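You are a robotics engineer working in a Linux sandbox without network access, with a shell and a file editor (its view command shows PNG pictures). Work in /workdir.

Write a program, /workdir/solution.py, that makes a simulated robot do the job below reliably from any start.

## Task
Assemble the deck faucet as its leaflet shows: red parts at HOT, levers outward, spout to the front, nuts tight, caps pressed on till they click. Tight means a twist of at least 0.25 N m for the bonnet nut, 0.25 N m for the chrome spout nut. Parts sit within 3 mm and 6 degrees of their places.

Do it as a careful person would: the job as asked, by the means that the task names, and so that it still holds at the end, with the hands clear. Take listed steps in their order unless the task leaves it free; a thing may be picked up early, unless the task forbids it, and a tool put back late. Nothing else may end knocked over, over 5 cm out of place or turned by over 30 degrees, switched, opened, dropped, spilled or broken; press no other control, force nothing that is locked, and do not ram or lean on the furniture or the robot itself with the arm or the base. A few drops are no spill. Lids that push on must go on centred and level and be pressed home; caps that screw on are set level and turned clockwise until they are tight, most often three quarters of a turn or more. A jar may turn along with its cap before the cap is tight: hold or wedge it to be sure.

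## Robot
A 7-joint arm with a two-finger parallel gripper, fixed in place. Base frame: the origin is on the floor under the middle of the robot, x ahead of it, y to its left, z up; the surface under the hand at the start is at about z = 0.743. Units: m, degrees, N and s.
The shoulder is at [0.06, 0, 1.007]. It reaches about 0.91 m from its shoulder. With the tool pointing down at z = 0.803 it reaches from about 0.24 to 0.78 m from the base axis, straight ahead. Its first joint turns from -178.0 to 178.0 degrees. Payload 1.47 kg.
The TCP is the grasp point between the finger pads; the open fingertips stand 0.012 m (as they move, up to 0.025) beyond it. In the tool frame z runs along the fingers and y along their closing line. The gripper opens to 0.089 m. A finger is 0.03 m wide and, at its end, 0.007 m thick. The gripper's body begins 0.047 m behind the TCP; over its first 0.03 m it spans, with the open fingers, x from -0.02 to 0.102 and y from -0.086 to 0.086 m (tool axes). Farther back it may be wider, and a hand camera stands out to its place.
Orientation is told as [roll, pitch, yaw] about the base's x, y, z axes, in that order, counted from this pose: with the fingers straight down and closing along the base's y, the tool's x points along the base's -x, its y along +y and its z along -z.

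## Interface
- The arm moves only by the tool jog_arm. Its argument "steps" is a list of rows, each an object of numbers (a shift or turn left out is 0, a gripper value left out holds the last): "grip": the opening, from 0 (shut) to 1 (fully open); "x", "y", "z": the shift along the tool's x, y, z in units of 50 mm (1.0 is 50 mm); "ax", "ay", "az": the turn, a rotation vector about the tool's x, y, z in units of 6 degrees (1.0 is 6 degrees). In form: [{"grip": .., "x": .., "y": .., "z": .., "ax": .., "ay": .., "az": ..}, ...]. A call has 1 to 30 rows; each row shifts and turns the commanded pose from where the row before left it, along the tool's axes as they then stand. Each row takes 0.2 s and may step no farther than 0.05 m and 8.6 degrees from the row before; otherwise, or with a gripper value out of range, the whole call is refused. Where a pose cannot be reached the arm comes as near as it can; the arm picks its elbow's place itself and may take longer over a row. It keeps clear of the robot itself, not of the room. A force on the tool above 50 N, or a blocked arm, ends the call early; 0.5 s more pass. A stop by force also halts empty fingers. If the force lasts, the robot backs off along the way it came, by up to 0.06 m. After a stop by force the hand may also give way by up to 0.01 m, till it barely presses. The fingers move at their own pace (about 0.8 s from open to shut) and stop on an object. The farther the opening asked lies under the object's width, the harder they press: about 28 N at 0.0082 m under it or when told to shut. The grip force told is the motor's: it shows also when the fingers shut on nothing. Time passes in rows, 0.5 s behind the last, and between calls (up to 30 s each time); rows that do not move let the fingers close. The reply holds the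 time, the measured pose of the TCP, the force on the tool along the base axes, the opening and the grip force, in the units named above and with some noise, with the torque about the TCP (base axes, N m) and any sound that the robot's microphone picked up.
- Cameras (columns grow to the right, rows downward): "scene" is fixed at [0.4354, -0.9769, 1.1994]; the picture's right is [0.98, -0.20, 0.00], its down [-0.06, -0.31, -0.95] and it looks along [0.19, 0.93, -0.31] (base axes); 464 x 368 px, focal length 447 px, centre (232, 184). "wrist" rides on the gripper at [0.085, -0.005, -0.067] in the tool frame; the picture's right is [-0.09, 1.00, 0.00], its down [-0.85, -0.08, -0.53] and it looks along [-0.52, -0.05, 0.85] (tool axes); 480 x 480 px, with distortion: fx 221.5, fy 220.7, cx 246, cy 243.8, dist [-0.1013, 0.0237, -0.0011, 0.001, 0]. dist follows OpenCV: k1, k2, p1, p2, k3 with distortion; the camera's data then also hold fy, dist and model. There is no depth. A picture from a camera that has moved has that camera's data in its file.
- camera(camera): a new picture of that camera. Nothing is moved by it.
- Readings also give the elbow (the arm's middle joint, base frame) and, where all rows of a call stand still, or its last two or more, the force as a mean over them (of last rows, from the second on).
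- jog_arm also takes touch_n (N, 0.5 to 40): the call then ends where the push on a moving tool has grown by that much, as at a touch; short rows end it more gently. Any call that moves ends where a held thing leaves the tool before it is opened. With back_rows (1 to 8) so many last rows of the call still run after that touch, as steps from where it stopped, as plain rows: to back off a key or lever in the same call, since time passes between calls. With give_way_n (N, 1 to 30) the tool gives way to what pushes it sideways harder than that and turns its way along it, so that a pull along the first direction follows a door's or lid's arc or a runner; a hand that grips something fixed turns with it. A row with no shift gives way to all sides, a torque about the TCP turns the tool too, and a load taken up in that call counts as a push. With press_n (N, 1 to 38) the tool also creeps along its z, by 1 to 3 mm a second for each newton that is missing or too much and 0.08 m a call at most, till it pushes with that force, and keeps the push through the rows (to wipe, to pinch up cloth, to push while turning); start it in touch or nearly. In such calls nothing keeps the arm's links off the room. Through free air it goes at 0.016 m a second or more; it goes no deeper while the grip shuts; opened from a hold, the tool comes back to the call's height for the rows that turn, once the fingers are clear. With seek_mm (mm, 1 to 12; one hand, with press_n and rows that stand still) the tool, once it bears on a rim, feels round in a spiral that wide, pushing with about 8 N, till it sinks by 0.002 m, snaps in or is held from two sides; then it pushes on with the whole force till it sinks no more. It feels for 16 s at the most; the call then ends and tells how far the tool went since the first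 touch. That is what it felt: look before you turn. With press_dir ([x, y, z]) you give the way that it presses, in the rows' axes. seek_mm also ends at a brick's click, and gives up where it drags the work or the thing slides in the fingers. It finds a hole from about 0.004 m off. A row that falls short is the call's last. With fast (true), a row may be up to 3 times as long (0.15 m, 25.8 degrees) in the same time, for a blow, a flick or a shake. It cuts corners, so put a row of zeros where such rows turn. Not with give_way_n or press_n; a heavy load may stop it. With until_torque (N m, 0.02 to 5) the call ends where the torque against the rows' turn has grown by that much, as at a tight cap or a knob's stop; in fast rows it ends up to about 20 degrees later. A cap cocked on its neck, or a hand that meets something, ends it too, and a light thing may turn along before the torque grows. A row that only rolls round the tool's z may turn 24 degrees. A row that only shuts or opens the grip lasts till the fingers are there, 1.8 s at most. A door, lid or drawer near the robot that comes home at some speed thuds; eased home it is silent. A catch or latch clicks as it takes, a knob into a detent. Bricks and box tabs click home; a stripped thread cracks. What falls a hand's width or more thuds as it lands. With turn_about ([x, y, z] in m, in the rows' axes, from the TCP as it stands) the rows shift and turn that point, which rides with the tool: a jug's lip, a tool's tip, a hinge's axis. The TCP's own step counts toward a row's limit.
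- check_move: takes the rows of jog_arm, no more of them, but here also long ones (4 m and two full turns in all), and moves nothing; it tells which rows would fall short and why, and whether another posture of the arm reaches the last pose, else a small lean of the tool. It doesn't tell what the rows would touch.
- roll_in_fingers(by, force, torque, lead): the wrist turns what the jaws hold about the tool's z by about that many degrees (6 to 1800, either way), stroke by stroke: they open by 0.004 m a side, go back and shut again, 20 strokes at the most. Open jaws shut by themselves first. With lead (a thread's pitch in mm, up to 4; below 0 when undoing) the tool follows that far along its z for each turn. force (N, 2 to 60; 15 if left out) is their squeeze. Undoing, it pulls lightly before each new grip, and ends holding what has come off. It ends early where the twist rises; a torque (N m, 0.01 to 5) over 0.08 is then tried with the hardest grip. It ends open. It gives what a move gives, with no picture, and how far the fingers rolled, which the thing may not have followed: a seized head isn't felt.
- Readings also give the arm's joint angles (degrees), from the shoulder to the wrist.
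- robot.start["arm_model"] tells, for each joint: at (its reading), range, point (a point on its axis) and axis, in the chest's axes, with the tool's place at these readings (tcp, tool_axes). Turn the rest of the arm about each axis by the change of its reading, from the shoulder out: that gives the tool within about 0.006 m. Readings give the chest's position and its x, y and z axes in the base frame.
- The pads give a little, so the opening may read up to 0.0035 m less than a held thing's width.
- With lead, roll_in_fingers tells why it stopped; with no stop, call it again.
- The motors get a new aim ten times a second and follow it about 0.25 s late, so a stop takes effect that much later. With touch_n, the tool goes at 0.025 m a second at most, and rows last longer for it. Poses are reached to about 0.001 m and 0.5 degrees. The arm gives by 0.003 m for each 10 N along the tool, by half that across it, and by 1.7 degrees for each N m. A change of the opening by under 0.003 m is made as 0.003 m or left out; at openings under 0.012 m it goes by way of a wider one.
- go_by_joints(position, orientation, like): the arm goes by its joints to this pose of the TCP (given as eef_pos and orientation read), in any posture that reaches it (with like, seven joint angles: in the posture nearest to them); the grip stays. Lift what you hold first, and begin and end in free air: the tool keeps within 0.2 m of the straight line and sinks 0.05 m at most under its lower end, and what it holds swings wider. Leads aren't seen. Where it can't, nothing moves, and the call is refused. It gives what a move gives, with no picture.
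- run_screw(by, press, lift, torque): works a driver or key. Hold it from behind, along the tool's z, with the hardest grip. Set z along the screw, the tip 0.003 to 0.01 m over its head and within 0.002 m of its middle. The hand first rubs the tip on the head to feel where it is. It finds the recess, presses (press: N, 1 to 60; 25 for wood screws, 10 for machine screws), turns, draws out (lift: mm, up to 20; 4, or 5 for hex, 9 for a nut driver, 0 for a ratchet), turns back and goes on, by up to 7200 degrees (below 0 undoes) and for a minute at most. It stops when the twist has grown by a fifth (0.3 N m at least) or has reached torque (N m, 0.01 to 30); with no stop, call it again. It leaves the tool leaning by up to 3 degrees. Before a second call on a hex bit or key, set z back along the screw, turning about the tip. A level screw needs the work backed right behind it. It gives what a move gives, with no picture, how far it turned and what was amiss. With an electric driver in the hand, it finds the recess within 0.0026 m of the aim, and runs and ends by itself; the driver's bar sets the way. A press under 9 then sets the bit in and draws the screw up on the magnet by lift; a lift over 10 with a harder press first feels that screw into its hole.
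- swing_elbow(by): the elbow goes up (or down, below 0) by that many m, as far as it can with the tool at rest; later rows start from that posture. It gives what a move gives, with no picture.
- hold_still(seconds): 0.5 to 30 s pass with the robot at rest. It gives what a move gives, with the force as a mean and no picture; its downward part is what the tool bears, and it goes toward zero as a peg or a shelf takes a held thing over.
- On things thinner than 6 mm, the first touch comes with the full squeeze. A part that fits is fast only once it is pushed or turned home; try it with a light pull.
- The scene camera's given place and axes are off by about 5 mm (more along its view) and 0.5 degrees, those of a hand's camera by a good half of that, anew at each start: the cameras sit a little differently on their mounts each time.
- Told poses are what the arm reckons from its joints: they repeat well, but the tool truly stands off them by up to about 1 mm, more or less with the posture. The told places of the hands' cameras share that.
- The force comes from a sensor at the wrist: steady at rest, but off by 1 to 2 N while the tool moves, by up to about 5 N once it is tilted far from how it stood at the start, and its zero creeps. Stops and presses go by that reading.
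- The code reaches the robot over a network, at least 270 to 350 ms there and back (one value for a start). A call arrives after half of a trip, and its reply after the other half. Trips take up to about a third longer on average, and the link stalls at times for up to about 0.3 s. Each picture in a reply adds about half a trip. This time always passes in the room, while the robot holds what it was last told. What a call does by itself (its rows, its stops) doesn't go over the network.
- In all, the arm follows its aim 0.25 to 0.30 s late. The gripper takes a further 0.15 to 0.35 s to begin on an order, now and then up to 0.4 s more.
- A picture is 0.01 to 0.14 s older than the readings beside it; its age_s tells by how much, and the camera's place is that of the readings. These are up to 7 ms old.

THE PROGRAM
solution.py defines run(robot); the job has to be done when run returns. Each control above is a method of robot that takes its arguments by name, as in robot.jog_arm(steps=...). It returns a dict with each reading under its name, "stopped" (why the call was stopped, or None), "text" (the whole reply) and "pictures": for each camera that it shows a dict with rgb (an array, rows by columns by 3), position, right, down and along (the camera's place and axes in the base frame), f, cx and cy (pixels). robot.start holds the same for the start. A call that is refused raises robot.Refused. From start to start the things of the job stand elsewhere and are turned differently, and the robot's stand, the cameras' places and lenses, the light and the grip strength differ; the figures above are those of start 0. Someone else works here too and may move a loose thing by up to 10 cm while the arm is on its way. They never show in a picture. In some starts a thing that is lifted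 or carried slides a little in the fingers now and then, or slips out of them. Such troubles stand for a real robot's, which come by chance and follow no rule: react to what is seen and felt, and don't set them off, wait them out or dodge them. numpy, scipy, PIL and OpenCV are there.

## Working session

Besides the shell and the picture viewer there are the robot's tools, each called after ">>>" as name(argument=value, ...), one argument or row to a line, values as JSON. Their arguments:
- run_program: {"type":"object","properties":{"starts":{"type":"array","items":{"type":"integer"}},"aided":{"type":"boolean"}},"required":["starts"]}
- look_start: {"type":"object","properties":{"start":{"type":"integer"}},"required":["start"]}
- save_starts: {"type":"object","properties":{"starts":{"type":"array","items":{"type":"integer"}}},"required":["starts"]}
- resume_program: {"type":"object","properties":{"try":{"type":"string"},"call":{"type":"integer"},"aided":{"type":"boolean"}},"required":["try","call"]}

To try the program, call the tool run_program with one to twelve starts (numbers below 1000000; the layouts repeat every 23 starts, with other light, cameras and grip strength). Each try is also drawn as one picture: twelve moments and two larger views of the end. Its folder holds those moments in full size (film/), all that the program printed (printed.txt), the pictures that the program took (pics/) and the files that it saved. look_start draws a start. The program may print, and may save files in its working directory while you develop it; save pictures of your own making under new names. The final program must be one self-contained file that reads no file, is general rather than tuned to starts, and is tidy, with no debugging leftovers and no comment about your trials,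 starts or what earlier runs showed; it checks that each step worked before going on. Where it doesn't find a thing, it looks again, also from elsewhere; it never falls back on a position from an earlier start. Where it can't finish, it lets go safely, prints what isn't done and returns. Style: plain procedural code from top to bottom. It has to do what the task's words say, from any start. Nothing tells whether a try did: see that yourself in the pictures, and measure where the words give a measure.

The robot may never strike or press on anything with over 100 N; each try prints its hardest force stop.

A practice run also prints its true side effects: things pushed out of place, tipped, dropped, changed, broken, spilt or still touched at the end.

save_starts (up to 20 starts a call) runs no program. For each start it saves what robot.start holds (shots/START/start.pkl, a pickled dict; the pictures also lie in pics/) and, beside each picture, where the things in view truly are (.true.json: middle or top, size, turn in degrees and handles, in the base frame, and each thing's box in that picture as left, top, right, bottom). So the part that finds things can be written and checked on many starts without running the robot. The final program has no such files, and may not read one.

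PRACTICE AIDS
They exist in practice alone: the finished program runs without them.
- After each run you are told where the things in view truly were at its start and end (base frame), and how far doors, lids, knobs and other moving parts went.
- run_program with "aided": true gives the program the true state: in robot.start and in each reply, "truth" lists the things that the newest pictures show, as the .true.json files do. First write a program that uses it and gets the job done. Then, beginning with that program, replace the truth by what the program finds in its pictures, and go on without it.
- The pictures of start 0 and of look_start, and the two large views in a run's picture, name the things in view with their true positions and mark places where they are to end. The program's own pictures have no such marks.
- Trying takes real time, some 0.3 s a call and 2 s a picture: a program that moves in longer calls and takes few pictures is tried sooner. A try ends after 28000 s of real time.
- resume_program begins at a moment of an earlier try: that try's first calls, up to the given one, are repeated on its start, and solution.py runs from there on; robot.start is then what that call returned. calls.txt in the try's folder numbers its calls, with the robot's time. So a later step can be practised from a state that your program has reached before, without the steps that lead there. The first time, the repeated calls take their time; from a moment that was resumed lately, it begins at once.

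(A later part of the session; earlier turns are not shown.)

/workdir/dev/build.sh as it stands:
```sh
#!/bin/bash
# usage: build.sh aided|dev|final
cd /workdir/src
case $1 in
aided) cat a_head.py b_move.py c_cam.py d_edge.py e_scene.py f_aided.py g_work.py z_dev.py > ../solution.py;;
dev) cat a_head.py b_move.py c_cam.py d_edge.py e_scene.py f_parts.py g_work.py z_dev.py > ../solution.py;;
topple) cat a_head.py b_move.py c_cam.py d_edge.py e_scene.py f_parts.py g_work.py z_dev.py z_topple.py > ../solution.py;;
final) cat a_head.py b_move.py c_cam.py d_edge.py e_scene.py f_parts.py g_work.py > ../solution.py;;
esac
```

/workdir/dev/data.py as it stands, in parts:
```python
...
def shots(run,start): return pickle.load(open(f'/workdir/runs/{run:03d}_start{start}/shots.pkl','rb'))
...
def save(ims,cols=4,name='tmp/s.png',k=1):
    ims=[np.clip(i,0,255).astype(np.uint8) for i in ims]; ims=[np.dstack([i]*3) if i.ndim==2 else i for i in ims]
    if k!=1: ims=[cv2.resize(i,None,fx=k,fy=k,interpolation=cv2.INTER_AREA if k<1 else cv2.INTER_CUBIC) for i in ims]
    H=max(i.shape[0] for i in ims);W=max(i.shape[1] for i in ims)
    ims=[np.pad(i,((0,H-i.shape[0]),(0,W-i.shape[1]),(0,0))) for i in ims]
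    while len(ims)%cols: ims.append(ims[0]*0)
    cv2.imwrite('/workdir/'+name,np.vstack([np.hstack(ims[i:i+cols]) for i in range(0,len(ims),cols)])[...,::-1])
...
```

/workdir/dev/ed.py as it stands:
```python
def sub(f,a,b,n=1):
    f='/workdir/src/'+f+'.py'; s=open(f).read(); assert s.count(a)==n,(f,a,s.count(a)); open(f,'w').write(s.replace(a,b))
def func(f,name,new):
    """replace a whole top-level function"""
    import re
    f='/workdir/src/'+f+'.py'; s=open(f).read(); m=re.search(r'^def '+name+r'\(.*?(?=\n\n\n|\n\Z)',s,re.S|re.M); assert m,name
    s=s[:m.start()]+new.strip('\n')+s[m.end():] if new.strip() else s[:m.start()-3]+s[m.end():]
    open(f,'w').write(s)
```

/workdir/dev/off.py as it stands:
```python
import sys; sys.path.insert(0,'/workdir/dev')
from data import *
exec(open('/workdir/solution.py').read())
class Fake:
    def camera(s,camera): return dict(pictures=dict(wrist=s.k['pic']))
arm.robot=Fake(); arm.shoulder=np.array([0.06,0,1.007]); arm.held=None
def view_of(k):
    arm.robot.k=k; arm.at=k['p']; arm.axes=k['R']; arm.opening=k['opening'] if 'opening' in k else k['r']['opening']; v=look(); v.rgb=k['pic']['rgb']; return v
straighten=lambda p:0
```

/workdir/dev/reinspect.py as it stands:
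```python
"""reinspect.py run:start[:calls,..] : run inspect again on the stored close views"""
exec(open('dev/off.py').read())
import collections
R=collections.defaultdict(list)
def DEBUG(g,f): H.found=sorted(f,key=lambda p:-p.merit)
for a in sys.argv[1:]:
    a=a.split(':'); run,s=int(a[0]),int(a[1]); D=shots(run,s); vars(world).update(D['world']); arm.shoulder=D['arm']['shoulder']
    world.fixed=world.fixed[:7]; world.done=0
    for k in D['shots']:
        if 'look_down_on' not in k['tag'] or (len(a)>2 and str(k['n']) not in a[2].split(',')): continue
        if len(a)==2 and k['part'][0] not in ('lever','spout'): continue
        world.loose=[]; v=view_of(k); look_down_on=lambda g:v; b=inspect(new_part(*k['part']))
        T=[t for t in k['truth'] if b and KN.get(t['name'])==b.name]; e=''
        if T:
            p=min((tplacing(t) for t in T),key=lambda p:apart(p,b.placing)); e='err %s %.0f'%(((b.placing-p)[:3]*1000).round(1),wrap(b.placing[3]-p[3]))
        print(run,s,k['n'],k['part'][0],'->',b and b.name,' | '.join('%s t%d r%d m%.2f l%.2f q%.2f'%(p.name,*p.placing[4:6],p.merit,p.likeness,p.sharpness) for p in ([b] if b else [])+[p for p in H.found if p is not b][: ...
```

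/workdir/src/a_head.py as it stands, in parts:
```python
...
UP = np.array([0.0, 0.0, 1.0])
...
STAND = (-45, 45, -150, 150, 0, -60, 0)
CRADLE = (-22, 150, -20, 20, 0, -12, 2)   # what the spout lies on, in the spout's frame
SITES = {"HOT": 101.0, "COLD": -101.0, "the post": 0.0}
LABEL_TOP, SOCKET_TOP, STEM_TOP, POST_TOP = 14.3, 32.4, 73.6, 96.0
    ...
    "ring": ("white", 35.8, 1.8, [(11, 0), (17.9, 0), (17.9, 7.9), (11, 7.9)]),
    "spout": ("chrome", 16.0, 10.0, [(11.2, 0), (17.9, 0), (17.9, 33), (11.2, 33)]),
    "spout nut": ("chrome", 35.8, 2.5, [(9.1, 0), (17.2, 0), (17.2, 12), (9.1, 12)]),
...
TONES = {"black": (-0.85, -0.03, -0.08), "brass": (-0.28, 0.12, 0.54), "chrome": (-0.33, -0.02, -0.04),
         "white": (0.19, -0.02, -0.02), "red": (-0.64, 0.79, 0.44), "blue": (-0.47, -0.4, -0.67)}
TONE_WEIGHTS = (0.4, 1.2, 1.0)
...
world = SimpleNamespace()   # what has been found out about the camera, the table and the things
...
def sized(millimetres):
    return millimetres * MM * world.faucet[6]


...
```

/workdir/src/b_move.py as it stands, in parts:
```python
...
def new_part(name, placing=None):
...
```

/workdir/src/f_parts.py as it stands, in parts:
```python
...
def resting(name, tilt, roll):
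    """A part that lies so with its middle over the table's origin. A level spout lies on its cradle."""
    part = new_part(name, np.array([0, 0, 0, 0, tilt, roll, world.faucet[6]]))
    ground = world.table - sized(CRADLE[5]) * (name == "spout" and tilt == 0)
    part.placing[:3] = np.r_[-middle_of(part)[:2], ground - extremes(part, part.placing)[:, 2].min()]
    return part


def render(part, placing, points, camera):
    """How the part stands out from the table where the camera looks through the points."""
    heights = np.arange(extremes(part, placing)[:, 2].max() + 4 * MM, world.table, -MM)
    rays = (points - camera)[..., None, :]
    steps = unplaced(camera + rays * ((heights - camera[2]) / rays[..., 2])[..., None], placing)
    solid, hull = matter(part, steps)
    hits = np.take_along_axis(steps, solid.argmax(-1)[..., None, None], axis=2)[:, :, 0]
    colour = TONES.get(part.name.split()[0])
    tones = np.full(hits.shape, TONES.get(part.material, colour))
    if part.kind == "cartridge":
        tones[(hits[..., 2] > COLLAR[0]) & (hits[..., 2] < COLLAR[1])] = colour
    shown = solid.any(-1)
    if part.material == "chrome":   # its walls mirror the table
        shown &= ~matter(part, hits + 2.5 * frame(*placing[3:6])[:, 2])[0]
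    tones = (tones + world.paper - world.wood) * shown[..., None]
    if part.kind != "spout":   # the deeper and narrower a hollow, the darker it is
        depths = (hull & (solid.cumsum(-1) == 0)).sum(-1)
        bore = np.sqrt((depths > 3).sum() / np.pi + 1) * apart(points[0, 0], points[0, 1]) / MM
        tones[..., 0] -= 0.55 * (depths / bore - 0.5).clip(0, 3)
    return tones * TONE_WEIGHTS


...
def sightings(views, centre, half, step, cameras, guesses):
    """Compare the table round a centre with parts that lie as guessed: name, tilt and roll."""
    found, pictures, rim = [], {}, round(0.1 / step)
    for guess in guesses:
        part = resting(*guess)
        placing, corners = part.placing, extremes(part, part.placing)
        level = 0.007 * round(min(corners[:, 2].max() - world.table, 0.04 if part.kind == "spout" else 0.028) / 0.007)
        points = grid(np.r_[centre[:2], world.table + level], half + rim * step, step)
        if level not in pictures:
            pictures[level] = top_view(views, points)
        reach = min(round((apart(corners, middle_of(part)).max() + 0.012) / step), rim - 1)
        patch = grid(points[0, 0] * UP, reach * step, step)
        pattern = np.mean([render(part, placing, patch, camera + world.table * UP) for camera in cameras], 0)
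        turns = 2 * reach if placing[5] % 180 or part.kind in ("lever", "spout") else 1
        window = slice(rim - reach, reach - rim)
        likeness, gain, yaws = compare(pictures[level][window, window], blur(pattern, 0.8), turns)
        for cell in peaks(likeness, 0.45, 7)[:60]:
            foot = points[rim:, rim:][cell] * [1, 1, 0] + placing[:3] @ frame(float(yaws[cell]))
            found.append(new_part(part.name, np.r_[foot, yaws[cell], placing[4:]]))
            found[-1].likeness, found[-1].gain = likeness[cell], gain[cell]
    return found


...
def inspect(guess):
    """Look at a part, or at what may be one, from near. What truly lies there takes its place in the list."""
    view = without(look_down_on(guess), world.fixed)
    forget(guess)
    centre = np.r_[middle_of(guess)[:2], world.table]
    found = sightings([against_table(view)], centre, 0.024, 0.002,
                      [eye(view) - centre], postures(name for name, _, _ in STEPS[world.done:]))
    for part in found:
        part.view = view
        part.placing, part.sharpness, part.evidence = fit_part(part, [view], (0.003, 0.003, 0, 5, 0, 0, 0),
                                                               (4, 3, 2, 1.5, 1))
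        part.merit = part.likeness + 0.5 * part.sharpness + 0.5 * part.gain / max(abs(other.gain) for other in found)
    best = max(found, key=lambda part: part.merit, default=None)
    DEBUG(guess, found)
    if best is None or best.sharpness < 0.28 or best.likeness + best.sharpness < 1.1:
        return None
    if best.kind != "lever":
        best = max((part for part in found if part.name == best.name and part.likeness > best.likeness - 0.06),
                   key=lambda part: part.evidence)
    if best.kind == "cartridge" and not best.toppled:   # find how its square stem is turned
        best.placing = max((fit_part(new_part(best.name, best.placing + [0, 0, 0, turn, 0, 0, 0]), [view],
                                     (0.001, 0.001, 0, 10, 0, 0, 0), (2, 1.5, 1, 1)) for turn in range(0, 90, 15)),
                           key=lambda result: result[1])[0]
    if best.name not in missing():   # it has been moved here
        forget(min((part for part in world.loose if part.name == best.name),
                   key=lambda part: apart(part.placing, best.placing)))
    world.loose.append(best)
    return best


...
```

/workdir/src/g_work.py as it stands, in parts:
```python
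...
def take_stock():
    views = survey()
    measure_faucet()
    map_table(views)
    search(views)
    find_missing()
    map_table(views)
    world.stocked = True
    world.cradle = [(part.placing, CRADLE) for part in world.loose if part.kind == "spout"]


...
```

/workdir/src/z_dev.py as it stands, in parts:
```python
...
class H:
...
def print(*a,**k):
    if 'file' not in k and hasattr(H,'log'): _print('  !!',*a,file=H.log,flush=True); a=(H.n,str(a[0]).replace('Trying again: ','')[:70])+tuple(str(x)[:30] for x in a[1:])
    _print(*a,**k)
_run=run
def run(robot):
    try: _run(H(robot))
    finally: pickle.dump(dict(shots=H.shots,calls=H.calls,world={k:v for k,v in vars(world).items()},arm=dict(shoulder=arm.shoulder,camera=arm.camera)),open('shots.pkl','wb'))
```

View /workdir/tmp/s.png

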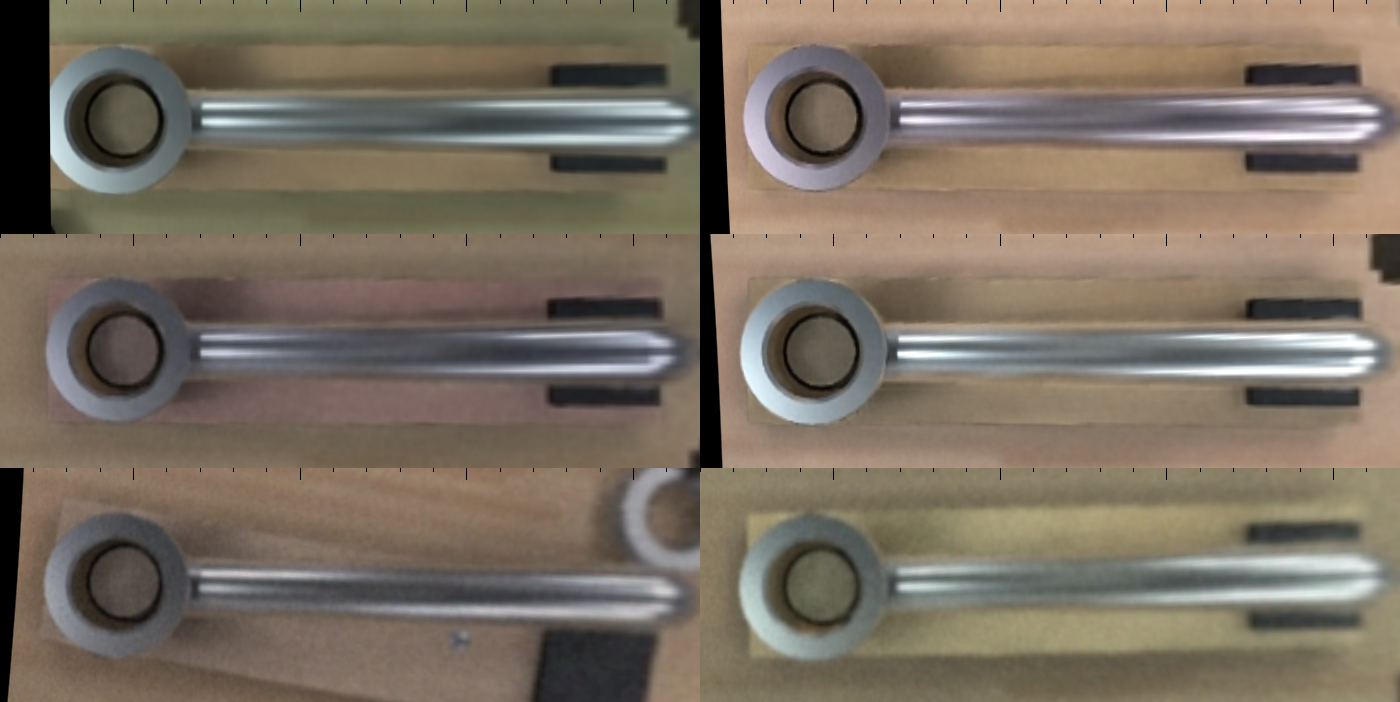

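```bash
cd /workdir; python3 - <<'EOF'
exec(open('dev/ed.py').read())
sub('f_parts','''    shown = solid.any(-1)
''','''    shown = solid.any(-1) & (hits[..., 0] < 105)   # not the spout's end, where its cradle has a dark pad
''')
sub('f_parts','0.5 * part.gain / max(abs(other.gain) for other in found)','0.5 * max(part.gain, 0) / most')
sub('f_parts','''    for part in found:
        part.view = view
''','''    most = max([part.gain for part in found] + [1e-6])
    for part in found:
        part.view = view
''')
sub('a_head','''CRADLE = (-22, 150, -20, 20, 0, -12, 2)   # what the spout lies on, in the spout's frame
''','''CRADLE_HEIGHT = 12.0
CRADLE = [(-25, 158, -22, 22, 0, -CRADLE_HEIGHT, 3), (0, 0, 0, 0, 10, 0, 25)]   # board and peg, in the spout's frame
''')
sub('f_parts','world.table - sized(CRADLE[5]) *','world.table + sized(CRADLE_HEIGHT) *')
sub('g_work','[(part.placing, CRADLE) for part in world.loose if part.kind == "spout"]','[(part.placing, block) for part in world.loose if part.kind == "spout" for block in CRADLE]')
EOF
dev/build.sh dev
time python3 dev/reinspect.py 27:16:70,82,131,206,314 23:3:56,62,330 23:6:58,299,368 23:5 | cut -c1-150
```

```text
27 16 70 spout -> spout spout t-2 r0 m1.49 l0.73 q0.51 | spout t0 r0 m1.31 l0.72 q0.30 err [0.7 0.8 0.6] 0
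27 16 82 spout -> lever lever t-6 r90 m1.47 l0.82 q0.31 | lever t-6 r-90 m1.44 l0.82 q0.26 err [-71.4 350.9  14. ] 92
27 16 131 spout -> None lever t-6 r90 m1.45 l0.82 q0.26 
27 16 206 spout -> None cover t0 r90 m1.40 l0.74 q0.35 
27 16 314 spout -> None spout t0 r0 m1.14 l0.60 q0.07 
23 3 56 lever -> lever lever t0 r0 m1.58 l0.79 q0.58 | cap t0 r0 m1.28 l0.72 q0.70 err [-0.5 -0.2  0. ] -1
23 3 62 spout -> spout spout t0 r0 m1.49 l0.67 q0.64 | lever t0 r0 m1.08 l0.66 q0.32 err [0.4 0.2 0.5] -1
23 3 330 lever -> lever lever t0 r0 m1.60 l0.80 q0.61 | cap t0 r0 m1.44 l0.75 q0.74 err [ 0.3 -0.6  0. ] -1
23 6 58 spout -> spout spout t0 r0 m1.51 l0.71 q0.59 | spout t0 r0 m1.21 l0.66 q0.25 err [-0.1  1.7  0.8] -1
23 6 299 lever -> lever lever t0 r0 m1.67 l0.86 q0.62 | cap t0 r0 m1.50 l0.81 q0.77 err [1.  1.2 0. ] -1
23 6 368 spout -> spout spout t0 r0 m1.49 l0.70 q0.59 | lever t0 r0 m1.16 l0.70 q0.35 err [0.1 1.3 0.8] -1
23 5 52 lever -> lever lever t0 r0 m1.68 l0.89 q0.58 | cap t0 r0 m1.17 l0.75 q0.53 err [-0.5  1.4  0. ] -1
23 5 62 spout -> spout spout t0 r0 m1.54 l0.79 q0.50 | lever t0 r0 m1.21 l0.76 q0.34 err [0.5 2.  0.9] -2
23 5 66 lever -> lever lever t0 r0 m1.65 l0.88 q0.54 | cap t0 r0 m1.40 l0.84 q0.61 err [1.7 2.1 0. ] -2
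23 5 123 lever -> lever lever t0 r0 m1.70 l0.90 q0.60 | cap t0 r0 m1.18 l0.76 q0.50 err [-0.3  1.5  0. ] 2
23 5 147 lever -> lever lever t0 r0 m1.67 l0.88 q0.58 | cap t0 r0 m1.43 l0.85 q0.64 err [1.6 2.3 0. ] 1
23 5 152 lever -> None  
23 5 171 lever -> lever lever t0 r0 m1.68 l0.89 q0.58 | cap t0 r0 m1.46 l0.86 q0.68 err [1.9 1.8 0. ] 2
23 5 173 lever -> lever lever t0 r0 m1.66 l0.88 q0.55 | cap t0 r0 m1.48 l0.86 q0.69 err [1.8 1.6 0. ] -1
23 5 384 lever -> lever lever t0 r0 m1.59 l0.82 q0.54 | cap t0 r0 m1.21 l0.75 q0.49 err [-1.8  2.4 -2.7] -0
23 5 401 lever -> lever lever t0 r0 m1.66 l0.86 q0.59 | cap t0 r0 m1.50 l0.83 q0.64 err [0.4 0.5 0. ] 1
23 5 468 spout -> spout spout t0 r0 m1.54 l0.78 q0.52 | lever t0 r0 m1.22 l0.74 q0.36 err [0.9 1.7 0.9] -2
real	0m24.644s
user	0m24.235s
sys	0m0.554s
```

```bash
cd /workdir; grep -h "guess spout " runs/023_start{3,6}/log.txt | grep -v nut | cut -c1-110; cat > tmp/t.py <<'EOF'
exec(open('dev/off.py').read())
ims=[]
_c=compare
def compare(picture,pattern,turns):
    r=_c(picture,pattern,turns)
    if len(pattern)>70:
        c=np.unravel_index(r[0].argmax(),r[0].shape); n=len(pattern); print(r[0].max(),r[2][c],turns,c)
        t=cv2.warpAffine(pattern,cv2.getRotationMatrix2D((n//2,)*2,float(r[2][c]),1),(n,n))
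        ims.extend([128+500*picture[c[0]:c[0]+n,c[1]:c[1]+n,:3],128+500*t])
    return r
def DEBUG(*a): pass
for run,s,n in ((23,3,62),(23,6,58),(27,16,82)):
    D=shots(run,s); vars(world).update(D['world']); world.fixed=world.fixed[:7]; world.done=0; world.loose=[]
    k=[k for k in D['shots'] if k['n']==n][0]; v=view_of(k); look_down_on=lambda g:v; inspect(new_part(*k['part']))
save(ims,4,k=3)
EOF
python3 tmp/t.py
```

```text
  guess spout 0.84 [ 0.522 -0.078] -> spout r0 m1.56 l0.74 q0.65 e100 [ 2. -0.] | lever r0 m1.13 l0.66 q0.36 e
  guess spout 0.86 [0.536 0.114] -> spout r0 m1.49 l0.77 q0.59 e87 [-2.  0.] | lever r0 m1.07 l0.67 q0.33 e9 [
  guess spout 0.77 [0.534 0.114] -> spout r0 m1.56 l0.76 q0.60 e83 [-0. -0.] | spout r0 m1.06 l0.65 q0.21 e-8 
0.6683171 260.8163 98 (np.int64(12), np.int64(11))
0.71279216 283.40427 94 (np.int64(12), np.int64(13))
0.7250856 86.25 96 (np.int64(9), np.int64(8))
0.7490495 82.5 96 (np.int64(9), np.int64(3))
```

View /workdir/tmp/s.png

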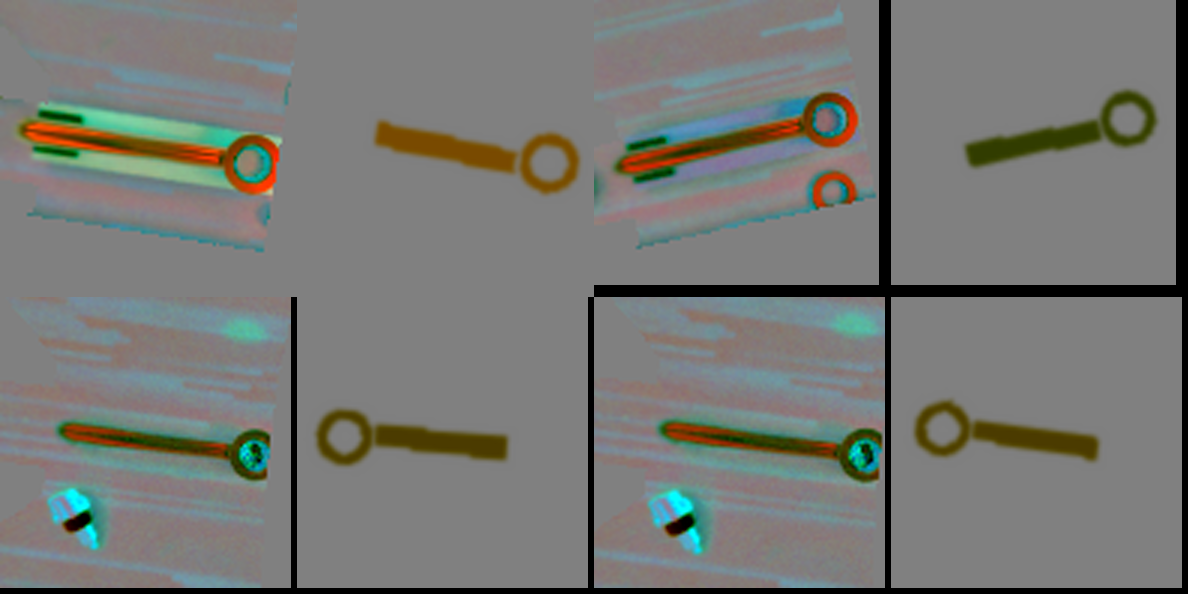

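```bash
cd /workdir; python3 - <<'EOF'
exec(open('dev/ed.py').read())
sub('f_parts',''' & (hits[..., 0] < 105)   # not the spout's end, where its cradle has a dark pad
''','\n')
sub('f_parts','''        pattern = np.mean([render(part, placing, patch, camera + world.table * UP) for camera in cameras], 0)
        turns = 2 * reach if placing[5] % 180 or part.kind in ("lever", "spout") else 1
''','''        turns = 2 * reach if placing[5] % 180 or part.kind in ("lever", "spout") else 1
        eyes = np.array(cameras) + world.table * UP - (turns > 1) * np.mean(cameras, 0) * [1, 1, 0]
        pattern = np.mean([render(part, placing, patch, camera) for camera in eyes], 0)
''')
EOF
dev/build.sh dev
sed -i "s/not in ('lever','spout')/not in os.environ.get('K','spout').split(',')/; s/^import collections/import collections,os/" dev/reinspect.py
time python3 dev/reinspect.py 27:16:70,82,131,206,314 23:3 23:6 23:5 23:22 22:1 21:0 25:19 | cut -c1-150
```

```text
27 16 70 spout -> spout spout t-2 r0 m1.49 l0.77 q0.42 | lever t-6 r-90 m1.29 l0.80 q0.49 err [0.5 0.9 0.6] -2
27 16 82 spout -> spout spout t-2 r0 m1.48 l0.70 q0.56 | lever t-6 r90 m1.26 l0.80 q0.38 err [0.4 1.  0.6] -2
27 16 131 spout -> spout spout t-2 r0 m1.45 l0.67 q0.55 | lever t-6 r-90 m1.23 l0.80 q0.32 err [0.3 0.9 0.6] -2
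27 16 206 spout -> cover cover t0 r90 m1.41 l0.74 q0.42 | cover t0 r90 m1.30 l0.73 q0.15 err [279.9  90.2  24.7] 105
27 16 314 spout -> None spout t-2 r0 m1.15 l0.61 q0.08 
23 3 62 spout -> spout spout t0 r0 m1.52 l0.70 q0.64 | spout t0 r0 m1.04 l0.62 q0.32 err [0.5 0.2 0.5] -1
23 6 58 spout -> spout spout t0 r0 m1.50 l0.70 q0.59 | lever t0 r0 m1.12 l0.70 q0.36 err [-0.1  1.7  0.8] -1
23 6 368 spout -> spout spout t0 r0 m1.49 l0.69 q0.59 | lever t0 r0 m1.15 l0.70 q0.43 err [0.1 1.3 0.8] -1
23 5 62 spout -> spout spout t0 r0 m1.51 l0.76 q0.50 | spout t0 r0 m1.18 l0.70 q0.31 err [0.5 2.  0.9] -2
23 5 468 spout -> spout spout t0 r0 m1.51 l0.75 q0.52 | spout t0 r0 m1.14 l0.68 q0.24 err [0.9 1.7 0.9] -2
23 22 52 spout -> spout spout t0 r0 m1.46 l0.73 q0.46 | spout t0 r0 m1.10 l0.67 q0.27 err [-0.9 -0.4 -0.6] 1
22 1 56 spout -> spout spout t0 r0 m1.51 l0.75 q0.51 | spout t0 r0 m1.17 l0.70 q0.31 err [ 0.2 -0.3 -1. ] 0
22 1 476 spout -> spout spout t0 r0 m1.51 l0.75 q0.51 | spout t0 r0 m1.18 l0.70 q0.31 err [ 0.1 -0.3 -1. ] 0
21 0 50 spout -> spout spout t0 r0 m1.46 l0.70 q0.51 | lever t0 r0 m1.09 l0.70 q0.34 err [ 1.2 -0.6  1.1] 1
21 0 482 spout -> spout spout t0 r0 m1.45 l0.70 q0.51 | spout t0 r0 m1.07 l0.63 q0.21 err [ 1.1 -0.3  1.1] 1
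25 19 115 spout -> spout spout t0 r0 m1.46 l0.76 q0.47 | spout t-2 r0 m1.46 l0.76 q0.40 
real	0m23.420s
user	0m21.170s
sys	0m1.001s
```

```bash
cd /workdir; python3 - <<'EOF'
exec(open('dev/ed.py').read())
sub('a_head','"spout": ("chrome", 16.0','"spout": ("bright", 16.0')
sub('a_head','''         "white": (0.19, -0.02, -0.02), "red": (-0.64, 0.79, 0.44), "blue": (-0.47, -0.4, -0.67)}''','''         "bright": (-0.15, -0.02, -0.04), "white": (0.19, -0.02, -0.02),
         "red": (-0.64, 0.79, 0.44), "blue": (-0.47, -0.4, -0.67)}''')
sub('f_parts','if part.material == "chrome":','if part.material in ("chrome", "bright"):')
sub('f_parts','best.likeness + best.sharpness < 1.1','best.likeness + best.sharpness < 1.05 + 0.13 * best.toppled')
EOF
dev/build.sh dev
python3 dev/reinspect.py 27:16:70,82,131,206,314 23:3 23:6:58 23:5:62 23:22 22:1:56 21:0:50 25:19 | cut -c1-110
```

```text
27 16 70 spout -> spout spout t-2 r0 m1.48 l0.77 q0.42 | spout t0 r0 m1.29 l0.74 q0.30 err [0.5 0.9 0.6] -2
27 16 82 spout -> spout spout t-2 r0 m1.45 l0.67 q0.56 | lever t-6 r90 m1.28 l0.80 q0.38 err [0.4 1.  0.6] -2
27 16 131 spout -> spout spout t-2 r0 m1.42 l0.64 q0.55 | lever t-6 r-90 m1.25 l0.80 q0.32 err [0.3 0.9 0.6] -
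27 16 206 spout -> None cover t0 r90 m1.41 l0.74 q0.42 
27 16 314 spout -> None spout t0 r0 m1.15 l0.55 q0.21 
23 3 62 spout -> spout spout t0 r0 m1.53 l0.71 q0.64 | spout t0 r0 m1.01 l0.61 q0.32 err [0.5 0.2 0.5] -1
23 6 58 spout -> spout spout t0 r0 m1.53 l0.74 q0.59 | spout t0 r0 m1.14 l0.68 q0.28 err [-0.1  1.7  0.8] -1
23 5 62 spout -> spout spout t0 r0 m1.53 l0.78 q0.50 | spout t0 r0 m1.20 l0.71 q0.31 err [0.5 2.  0.9] -2
23 22 52 spout -> spout spout t0 r0 m1.51 l0.78 q0.46 | spout t0 r0 m1.13 l0.71 q0.27 err [-0.9 -0.4 -0.6] 1
22 1 56 spout -> spout spout t0 r0 m1.50 l0.75 q0.51 | spout t0 r0 m1.14 l0.68 q0.31 err [ 0.2 -0.3 -1. ] 0
21 0 50 spout -> spout spout t0 r0 m1.51 l0.73 q0.56 | lever t0 r0 m1.06 l0.70 q0.34 err [ 1.1 -0.6  1.1] -1
25 19 115 spout -> spout spout t0 r0 m1.45 l0.75 q0.47 | spout t-2 r0 m1.45 l0.75 q0.40 
```

```bash
cd /workdir; python3 - <<'EOF'
exec(open('dev/ed.py').read())
sub('a_head','"spout": ("bright", 16.0','"spout": ("chrome", 16.0')
sub('a_head','''         "bright": (-0.15, -0.02, -0.04), "white": (0.19, -0.02, -0.02),
         "red": (-0.64, 0.79, 0.44), "blue": (-0.47, -0.4, -0.67)}''','''         "white": (0.19, -0.02, -0.02), "red": (-0.64, 0.79, 0.44), "blue": (-0.47, -0.4, -0.67)}''')
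sub('f_parts','if part.material in ("chrome", "bright"):','if part.material == "chrome":')
sub('z_dev','''    try: _run(H(robot))
''','''    try:
        _run(H(robot))
        if H.alltruth and hasattr(world,'faucet'):
            H.end=robot.camera(camera='scene').get('truth',[])+robot.camera(camera='wrist').get('truth',[]); world.end=H.end
''')
sub('z_dev',"world={k:v for k,v in vars(world).items()}","world={k:v for k,v in vars(world).items() if k!='bare'}")
EOF
dev/build.sh dev; df -h /workdir | tail -1; du -sh runs
```

```text
/dev/vda        252G  5.2G   77G   7% /
3.7G	runs
```

>>> run_program(
  starts=[25,27,30,31,32,33,34,35],
  aided=true,
)

```text
start 25: the program ran to its end; ended at 373 s after 153 calls; force stops 0; side effects: faucet top nut is still touched; picture: runs/028_start25/film.png
truly, at the start (base frame, m): rubber valve seat middle [0.749, -0.226, 0.739], turned 74.0 degrees; red valve cartridge middle [0.676, -0.301, 0.759], turned 122.0 degrees; chrome valve cover middle [0.598, -0.237, 0.748], turned 84.0 degrees; faucet lever middle [0.618, -0.429, 0.739], turned 159.0 degrees; white bearing ring middle [0.814, -0.204, 0.735], turned 101.0 degrees; rubber valve seat middle [0.697, 0.106, 0.739], turned 90.0 degrees; blue valve cartridge middle [0.545, 0.083, 0.759], turned 35.0 degrees; chrome valve cover middle [0.57, 0.283, 0.748], turned 79.0 degrees; faucet lever middle [0.433, 0.322, 0.739], turned 175.0 degrees; white bearing ring middle [0.771, 0.127, 0.735], turned 111.0 degrees; swing spout middle [0.763, -0.005, 0.769], turned -171.0 degrees; bonnet nut middle [0.671, -0.213, 0.738], turned 100.0 degrees; red index button middle [0.559, 0.164, 0.737], turned 87.0 degrees; bonnet nut middle [0.634, 0.205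, 0.738], turned 80.0 degrees; blue index button middle [0.771, -0.348, 0.737], turned 98.0 degrees; chrome spout nut middle [0.716, 0.308, 0.737], turned 92.0 degrees
truly, at the end (base frame, m): rubber valve seat middle [0.509, 0.403, 0.739], turned 134.0 degrees; red valve cartridge middle [0.676, -0.301, 0.759], turned 122.0 degrees; chrome valve cover middle [0.598, -0.237, 0.748], turned 84.0 degrees; faucet lever middle [0.618, -0.429, 0.739], turned 159.0 degrees; white bearing ring middle [0.814, -0.204, 0.735], turned 101.0 degrees; rubber valve seat middle [0.581, 0.407, 0.739], turned 118.0 degrees; blue valve cartridge middle [0.545, 0.083, 0.759], turned 35.0 degrees; chrome valve cover middle [0.57, 0.283, 0.748], turned 79.0 degrees; faucet lever middle [0.433, 0.322, 0.739], turned 175.0 degrees; white bearing ring middle [0.632, 0.329, 0.735], turned 131.0 degrees; swing spout middle [0.763, -0.005, 0.769], turned -171.0 degrees; bonnet nut middle [0.558, -0.336, 0.738], turned 85.0 degrees; bonnet nut middle [0.689, 0.204, 0.738], turned 78.0 degrees; blue index button middle [0.771, -0.348, 0.737], turned 98.0 degrees; chrome spout nut middle [0.716, 0.307, 0.808], turned 92.0 degrees; black dome cap middle [0.477, -0.376, 0.739], turned 114.0 degrees
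150 Stopped: there is no free place for the spout nut. Not done: seat at HOT, seat at COLD, red
151 The hand could not be withdrawn: there is no free place for the spout

start 27: the program ran to its end; ended at 1194 s after 507 calls; force stops 0; side effects: none; picture: runs/028_start27/film.png
truly, at the start (base frame, m): rubber valve seat middle [0.58, 0.192, 0.743], turned -137.0 degrees; red valve cartridge middle [0.669, 0.229, 0.761], turned -75.0 degrees; chrome valve cover middle [0.714, 0.11, 0.751], turned -68.0 degrees; faucet lever middle [0.652, 0.297, 0.743], turned 11.0 degrees; white bearing ring middle [0.471, -0.048, 0.739], turned -90.0 degrees; rubber valve seat middle [0.613, -0.227, 0.743], turned -120.0 degrees; blue valve cartridge middle [0.645, -0.336, 0.761], turned -140.0 degrees; chrome valve cover middle [0.739, -0.36, 0.751], turned -89.0 degrees; faucet lever middle [0.698, -0.465, 0.743], turned -8.0 degrees; white bearing ring middle [0.459, -0.155, 0.739], turned -115.0 degrees; swing spout middle [0.552, -0.083, 0.769], turned 1.0 degrees; bonnet nut middle [0.65, 0.09, 0.743], turned -46.0 degrees; red index button middle [0.526, -0.257, 0.742], turned -77.0 degrees; bonnet nut middle [0.716, -0.265, 0.743], turned -76.0 degrees; blue index button middle [0.574, 0.105, 0.742], turned -62.0 degrees; chrome spout nut middle [0.763, 0.255, 0.741], turned -82.0 degrees
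truly, at the end (base frame, m): rubber valve seat middle [0.564, 0.28, 0.743], turned -159.0 degrees; chrome valve cover middle [0.671, 0.014, 0.825], turned -118.0 degrees; faucet lever middle [0.67, 0.039, 0.85], turned 91.0 degrees; chrome valve cover middle [0.675, -0.179, 0.825], turned -60.0 degrees; faucet lever middle [0.675, -0.204, 0.85], turned -89.0 degrees; swing spout middle [0.61, -0.083, 0.848], turned -90.0 degrees; red index button middle [0.671, 0.014, 0.864], turned -47.0 degrees; blue index button middle [0.674, -0.179, 0.864], turned -72.0 degrees; chrome spout nut middle [0.672, -0.083, 0.871], turned 81.0 degrees; black dome cap middle [0.672, -0.083, 0.885], turned -48.0 degrees; faucet leaflet middle [0.884, -0.022, 0.862], turned -91.0 degrees
159 the seat is no longer where it was.
162 the seat is not where it was.

start 30: the program ran to its end; ended at 1080 s after 480 calls; force stops 0; side effects: faucet ring0 on the floor; picture: runs/028_start30/film.png
truly, at the start (base frame, m): rubber valve seat middle [0.536, 0.174, 0.744], turned -94.0 degrees; red valve cartridge middle [0.682, -0.201, 0.763], turned -55.0 degrees; chrome valve cover middle [0.689, 0.192, 0.752], turned -111.0 degrees; faucet lever middle [0.624, 0.363, 0.744], turned -20.0 degrees; white bearing ring middle [0.479, 0.111, 0.74], turned -120.0 degrees; rubber valve seat middle [0.714, -0.256, 0.744], turned -98.0 degrees; blue valve cartridge middle [0.613, 0.161, 0.763], turned -140.0 degrees; chrome valve cover middle [0.754, -0.293, 0.752], turned -65.0 degrees; faucet lever middle [0.638, -0.441, 0.744], turned 12.0 degrees; white bearing ring middle [0.498, -0.16, 0.74], turned -45.0 degrees; swing spout middle [0.533, -0.038, 0.771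], turned 6.0 degrees; bonnet nut middle [0.578, 0.199, 0.744], turned -53.0 degrees; red index button middle [0.582, 0.272, 0.742], turned -64.0 degrees; bonnet nut middle [0.669, -0.269, 0.744], turned -69.0 degrees; blue index button middle [0.648, -0.335, 0.742], turned -64.0 degrees; chrome spout nut middle [0.808, 0.235, 0.742], turned -97.0 degrees
truly, at the end (base frame, m): rubber valve seat middle [0.559, 0.161, 0.746], turned 64.0 degrees; chrome valve cover middle [0.642, 0.074, 0.828], turned -145.0 degrees; faucet lever middle [0.639, 0.099, 0.853], turned 96.0 degrees; chrome valve cover middle [0.663, -0.126, 0.828], turned -39.0 degrees; faucet lever middle [0.667, -0.152, 0.853], turned -84.0 degrees; white bearing ring middle [0.653, -0.027, 0.824], turned -63.0 degrees; swing spout middle [0.588, -0.034, 0.85], turned -84.0 degrees; red index button middle [0.642, 0.073, 0.868], turned -85.0 degrees; blue index button middle [0.664, -0.127, 0.868], turned -24.0 degrees; chrome spout nut middle [0.489, 0.329, 0.742], turned -77.0 degrees; black dome cap middle [0.597, -0.216, 0.744], turned -85.0 degrees
122 the seat slipped out of the fingers.
271 the cover slipped out of the fingers.
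427 the ring slipped out of the fingers.
476 Stopped: the ring was not found. Not done: ring at the post, spout nut at

start 31: the program ran to its end; ended at 734 s after 314 calls; force stops 0; side effects: none; picture: runs/028_start31/film.png
truly, at the start (base frame, m): rubber valve seat middle [0.533, 0.05, 0.745], turned -101.0 degrees; red valve cartridge middle [0.726, 0.127, 0.764], turned -76.0 degrees; chrome valve cover middle [0.758, -0.049, 0.753], turned -73.0 degrees; faucet lever middle [0.659, 0.186, 0.745], turned 8.0 degrees; white bearing ring middle [0.523, -0.027, 0.741], turned -86.0 degrees; rubber valve seat middle [0.651, 0.042, 0.745], turned -99.0 degrees; blue valve cartridge middle [0.664, -0.402, 0.764], turned -131.0 degrees; chrome valve cover middle [0.649, -0.526, 0.753], turned -89.0 degrees; faucet lever middle [0.537, -0.529, 0.745], turned -27.0 degrees; white bearing ring middle [0.54, -0.319, 0.741], turned -95.0 degrees; swing spout middle [0.526, -0.182, 0.772], turned -11.0 degrees; bonnet nut middle [0.609, -0.385, 0.744], turned -125.0 degrees; red index button middle [0.597, 0.011, 0.743], turned -63.0 degrees; bonnet nut middle [0.468, -0.423, 0.744], turned -127.0 degrees; blue index button middle [0.583, -0.48, 0.743], turned -127.0 degrees; chrome spout nut middle [0.869, 0.013, 0.743], turned -150.0 degrees
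truly, at the end (base frame, m): red valve cartridge middle [0.662, -0.108, 0.843], turned -103.0 degrees; chrome valve cover middle [0.758, -0.049, 0.753], turned -73.0 degrees; faucet lever middle [0.659, 0.186, 0.745], turned 8.0 degrees; white bearing ring middle [0.523, -0.027, 0.741], turned -86.0 degrees; blue valve cartridge middle [0.625, -0.305, 0.844], turned -101.0 degrees; chrome valve cover middle [0.333, -0.465, 0.753], turned -107.0 degrees; faucet lever middle [0.537, -0.529, 0.745], turned -27.0 degrees; white bearing ring middle [0.54, -0.319, 0.741], turned -95.0 degrees; swing spout middle [0.526, -0.182, 0.772], turned -11.0 degrees; bonnet nut middle [0.662, -0.108, 0.832], turned -54.0 degrees; red index button middle [0.597, 0.011, 0.743], turned -63.0 degrees; bonnet nut middle [0.625, -0.305, 0.839], turned -88.0 degrees; blue index button middle [0.583, -0.48, 0.743], turned -127.0 degrees; chrome spout nut middle [0.509, 0.168, 0.743], turned -131.0 degrees; black dome cap middle [0.547, -0.415, 0.745], turned -101.0 degrees; faucet leaflet middle [0.841, -0.341, 0.873], turned -101.0 degrees
254 the bonnet nut did not go home at COLD.
255 the bonnet nut slipped out of the fingers.
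310 Stopped: the bonnet nut was not found. Not done: bonnet nut at COLD, cover at H

start 32: the program ran to its end; ended at 1243 s after 523 calls; force stops 0; side effects: none; picture: runs/028_start32/film.png
truly, at the start (base frame, m): rubber valve seat middle [0.577, -0.027, 0.757], turned -153.0 degrees; red valve cartridge middle [0.626, 0.132, 0.776], turned -71.0 degrees; chrome valve cover middle [0.671, -0.029, 0.765], turned -109.0 degrees; faucet lever middle [0.829, 0.119, 0.757], turned -35.0 degrees; white bearing ring middle [0.437, -0.129, 0.753], turned -80.0 degrees; rubber valve seat middle [0.57, -0.371, 0.757], turned -125.0 degrees; blue valve cartridge middle [0.544, -0.439, 0.776], turned -139.0 degrees; chrome valve cover middle [0.679, -0.539, 0.765], turned -135.0 degrees; faucet lever middle [0.456, -0.562, 0.757], turned -9.0 degrees; white bearing ring middle [0.381, -0.314, 0.753], turned -133.0 degrees; swing spout middle [0.489, -0.204, 0.782], turned -19.0 degrees; bonnet nut middle [0.449, 0.018, 0.757], turned -112.0 degrees; red index button middle [0.429, -0.435, 0.756], turned -94.0 degrees; bonnet nut middle [0.503, -0.515, 0.757], turned -112.0 degrees; blue index button middle [0.679, 0.035, 0.756], turned -72.0 degrees; chrome spout nut middle [0.776, 0.066, 0.755], turned -109.0 degrees
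truly, at the end (base frame, m): chrome valve cover middle [0.638, -0.109, 0.841], turned -119.0 degrees; faucet lever middle [0.644, -0.084, 0.866], turned 75.0 degrees; white bearing ring middle [0.615, -0.206, 0.837], turned -72.0 degrees; chrome valve cover middle [0.594, -0.304, 0.841], turned -109.0 degrees; faucet lever middle [0.588, -0.328, 0.866], turned -103.0 degrees; white bearing ring middle [0.616, -0.206, 0.878], turned -106.0 degrees; swing spout middle [0.553, -0.19, 0.864], turned -105.0 degrees; red index button middle [0.637, -0.109, 0.88], turned -54.0 degrees; blue index button middle [0.594, -0.303, 0.88], turned -91.0 degrees; chrome spout nut middle [0.615, -0.206, 0.888], turned 68.0 degrees; black dome cap middle [0.615, -0.206, 0.902], turned -31.0 degrees; faucet leaflet middle [0.855, -0.272, 0.89], turned -103.0 degrees

start 33: the program ran to its end; ended at 1237 s after 520 calls; force stops 0; side effects: none; picture: runs/028_start33/film.png
truly, at the start (base frame, m): rubber valve seat middle [0.661, 0.217, 0.747], turned -112.0 degrees; red valve cartridge middle [0.614, -0.265, 0.767], turned -92.0 degrees; chrome valve cover middle [0.631, 0.108, 0.755], turned -106.0 degrees; faucet lever middle [0.552, 0.289, 0.747], turned 27.0 degrees; white bearing ring middle [0.482, 0.069, 0.743], turned -91.0 degrees; rubber valve seat middle [0.562, -0.298, 0.747], turned -80.0 degrees; blue valve cartridge middle [0.684, 0.262, 0.767], turned -115.0 degrees; chrome valve cover middle [0.741, -0.347, 0.755], turned -87.0 degrees; faucet lever middle [0.779, -0.433, 0.747], turned 9.0 degrees; white bearing ring middle [0.526, -0.267, 0.743], turned -66.0 degrees; swing spout middle [0.532, -0.07, 0.776], turned 2.0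 degrees; bonnet nut middle [0.601, 0.196, 0.746], turned -59.0 degrees; red index button middle [0.582, -0.41, 0.745], turned -108.0 degrees; bonnet nut middle [0.651, -0.405, 0.746], turned -101.0 degrees; blue index button middle [0.533, 0.234, 0.745], turned -128.0 degrees; chrome spout nut middle [0.779, 0.254, 0.745], turned -87.0 degrees
truly, at the end (base frame, m): chrome valve cover middle [0.649, 0.04, 0.833], turned -111.0 degrees; faucet lever middle [0.647, 0.068, 0.86], turned 92.0 degrees; white bearing ring middle [0.652, -0.067, 0.829], turned -105.0 degrees; chrome valve cover middle [0.657, -0.175, 0.833], turned -58.0 degrees; faucet lever middle [0.658, -0.202, 0.86], turned -88.0 degrees; white bearing ring middle [0.653, -0.067, 0.873], turned -38.0 degrees; swing spout middle [0.583, -0.069, 0.858], turned -89.0 degrees; red index button middle [0.649, 0.041, 0.876], turned -68.0 degrees; blue index button middle [0.657, -0.175, 0.876], turned -153.0 degrees; chrome spout nut middle [0.652, -0.067, 0.884], turned 158.0 degrees; black dome cap middle [0.652, -0.067, 0.9], turned -68.0 degrees; faucet leaflet middle [0.887, -0.061, 0.882], turned -91.0 degrees

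start 34: the program ran to its end; ended at 1248 s after 538 calls; force stops 0; side effects: none; picture: runs/028_start34/film.png
truly, at the start (base frame, m): rubber valve seat middle [0.457, 0.034, 0.745], turned -96.0 degrees; red valve cartridge middle [0.654, -0.341, 0.764], turned -75.0 degrees; chrome valve cover middle [0.749, 0.131, 0.753], turned -83.0 degrees; faucet lever middle [0.685, 0.271, 0.745], turned -1.0 degrees; white bearing ring middle [0.519, -0.012, 0.741], turned -102.0 degrees; rubber valve seat middle [0.588, -0.366, 0.745], turned -89.0 degrees; blue valve cartridge middle [0.637, 0.221, 0.764], turned -180.0 degrees; chrome valve cover middle [0.771, -0.421, 0.753], turned -121.0 degrees; faucet lever middle [0.596, -0.504, 0.745], turned -14.0 degrees; white bearing ring middle [0.562, 0.057, 0.741], turned -103.0 degrees; swing spout middle [0.559, -0.119, 0.773], turned -3.0 degrees; bonnet nut middle [0.68, 0.109, 0.745], turned -102.0 degrees; red index button middle [0.487, -0.335, 0.744], turned -121.0 degrees; bonnet nut middle [0.659, -0.412, 0.745], turned -90.0 degrees; blue index button middle [0.481, -0.216, 0.744], turned -105.0 degrees; chrome spout nut middle [0.779, 0.202, 0.743], turned -83.0 degrees
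truly, at the end (base frame, m): chrome valve cover middle [0.683, -0.024, 0.829], turned -94.0 degrees; faucet lever middle [0.685, 0.002, 0.855], turned 87.0 degrees; white bearing ring middle [0.678, -0.126, 0.825], turned -93.0 degrees; chrome valve cover middle [0.675, -0.227, 0.829], turned -82.0 degrees; faucet lever middle [0.673, -0.254, 0.855], turned -92.0 degrees; white bearing ring middle [0.679, -0.126, 0.867], turned -114.0 degrees; swing spout middle [0.613, -0.122, 0.853], turned -94.0 degrees; red index button middle [0.683, -0.024, 0.87], turned -80.0 degrees; blue index button middle [0.674, -0.228, 0.87], turned -82.0 degrees; chrome spout nut middle [0.678, -0.126, 0.877], turned 20.0 degrees; black dome cap middle [0.678, -0.126, 0.892], turned -52.0 degrees; faucet leaflet middle [0.91, -0.13, 0.87], turned -93.0 degrees
316 the cover slipped out of the fingers.

start 35: the program ran to its end; ended at 455 s after 218 calls; force stops 0; side effects: none; picture: runs/028_start35/film.png
truly, at the start (base frame, m): rubber valve seat middle [0.551, -0.112, 0.758], turned -127.0 degrees; red valve cartridge middle [0.441, -0.556, 0.778], turned -112.0 degrees; chrome valve cover middle [0.645, -0.173, 0.767], turned -151.0 degrees; faucet lever middle [0.796, -0.136, 0.758], turned -54.0 degrees; white bearing ring middle [0.554, -0.212, 0.754], turned -159.0 degrees; rubber valve seat middle [0.397, -0.529, 0.758], turned -88.0 degrees; blue valve cartridge middle [0.719, -0.118, 0.778], turned -168.0 degrees; chrome valve cover middle [0.412, -0.748, 0.767], turned -103.0 degrees; faucet lever middle [0.246, -0.681, 0.758], turned -4.0 degrees; white bearing ring middle [0.327, -0.302, 0.754], turned -168.0 degrees; swing spout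 middle [0.431, -0.34, 0.787], turned -31.0 degrees; bonnet nut middle [0.671, -0.3, 0.758], turned -117.0 degrees; red index button middle [0.307, -0.588, 0.756], turned -110.0 degrees; bonnet nut middle [0.368, -0.654, 0.758], turned -96.0 degrees; blue index button middle [0.51, -0.178, 0.756], turned -136.0 degrees; chrome spout nut middle [0.808, -0.3, 0.756], turned -114.0 degrees
truly, at the end (base frame, m): rubber valve seat middle [0.551, -0.112, 0.758], turned -127.0 degrees; red valve cartridge middle [0.441, -0.556, 0.778], turned -112.0 degrees; chrome valve cover middle [0.645, -0.173, 0.767], turned -151.0 degrees; faucet lever middle [0.796, -0.136, 0.758], turned -54.0 degrees; white bearing ring middle [0.554, -0.212, 0.754], turned -159.0 degrees; rubber valve seat middle [0.397, -0.529, 0.758], turned -88.0 degrees; blue valve cartridge middle [0.719, -0.118, 0.778], turned -168.0 degrees; chrome valve cover middle [0.412, -0.748, 0.767], turned -103.0 degrees; faucet lever middle [0.246, -0.681, 0.758], turned -4.0 degrees; white bearing ring middle [0.327, -0.302, 0.754], turned -168.0 degrees; swing spout middle [0.431, -0.34, 0.787], turned -31.0 degrees; bonnet nut middle [0.671, -0.3, 0.758], turned -117.0 degrees; red index button middle [0.307, -0.588, 0.756], turned -110.0 degrees; bonnet nut middle [0.368, -0.654, 0.758], turned -96.0 degrees; blue index button middle [0.51, -0.178, 0.756], turned -136.0 degrees; chrome spout nut middle [0.808, -0.3, 0.756], turned -114.0 degrees
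30 the faucet was not found.
61 the faucet was not found.
92 the faucet was not found.
123 the faucet was not found.
154 the faucet was not found.
185 the faucet was not found.
216 the faucet was not found.
216 Stopped: it failed too often. Not done: seat at HOT, seat at COLD, red
```

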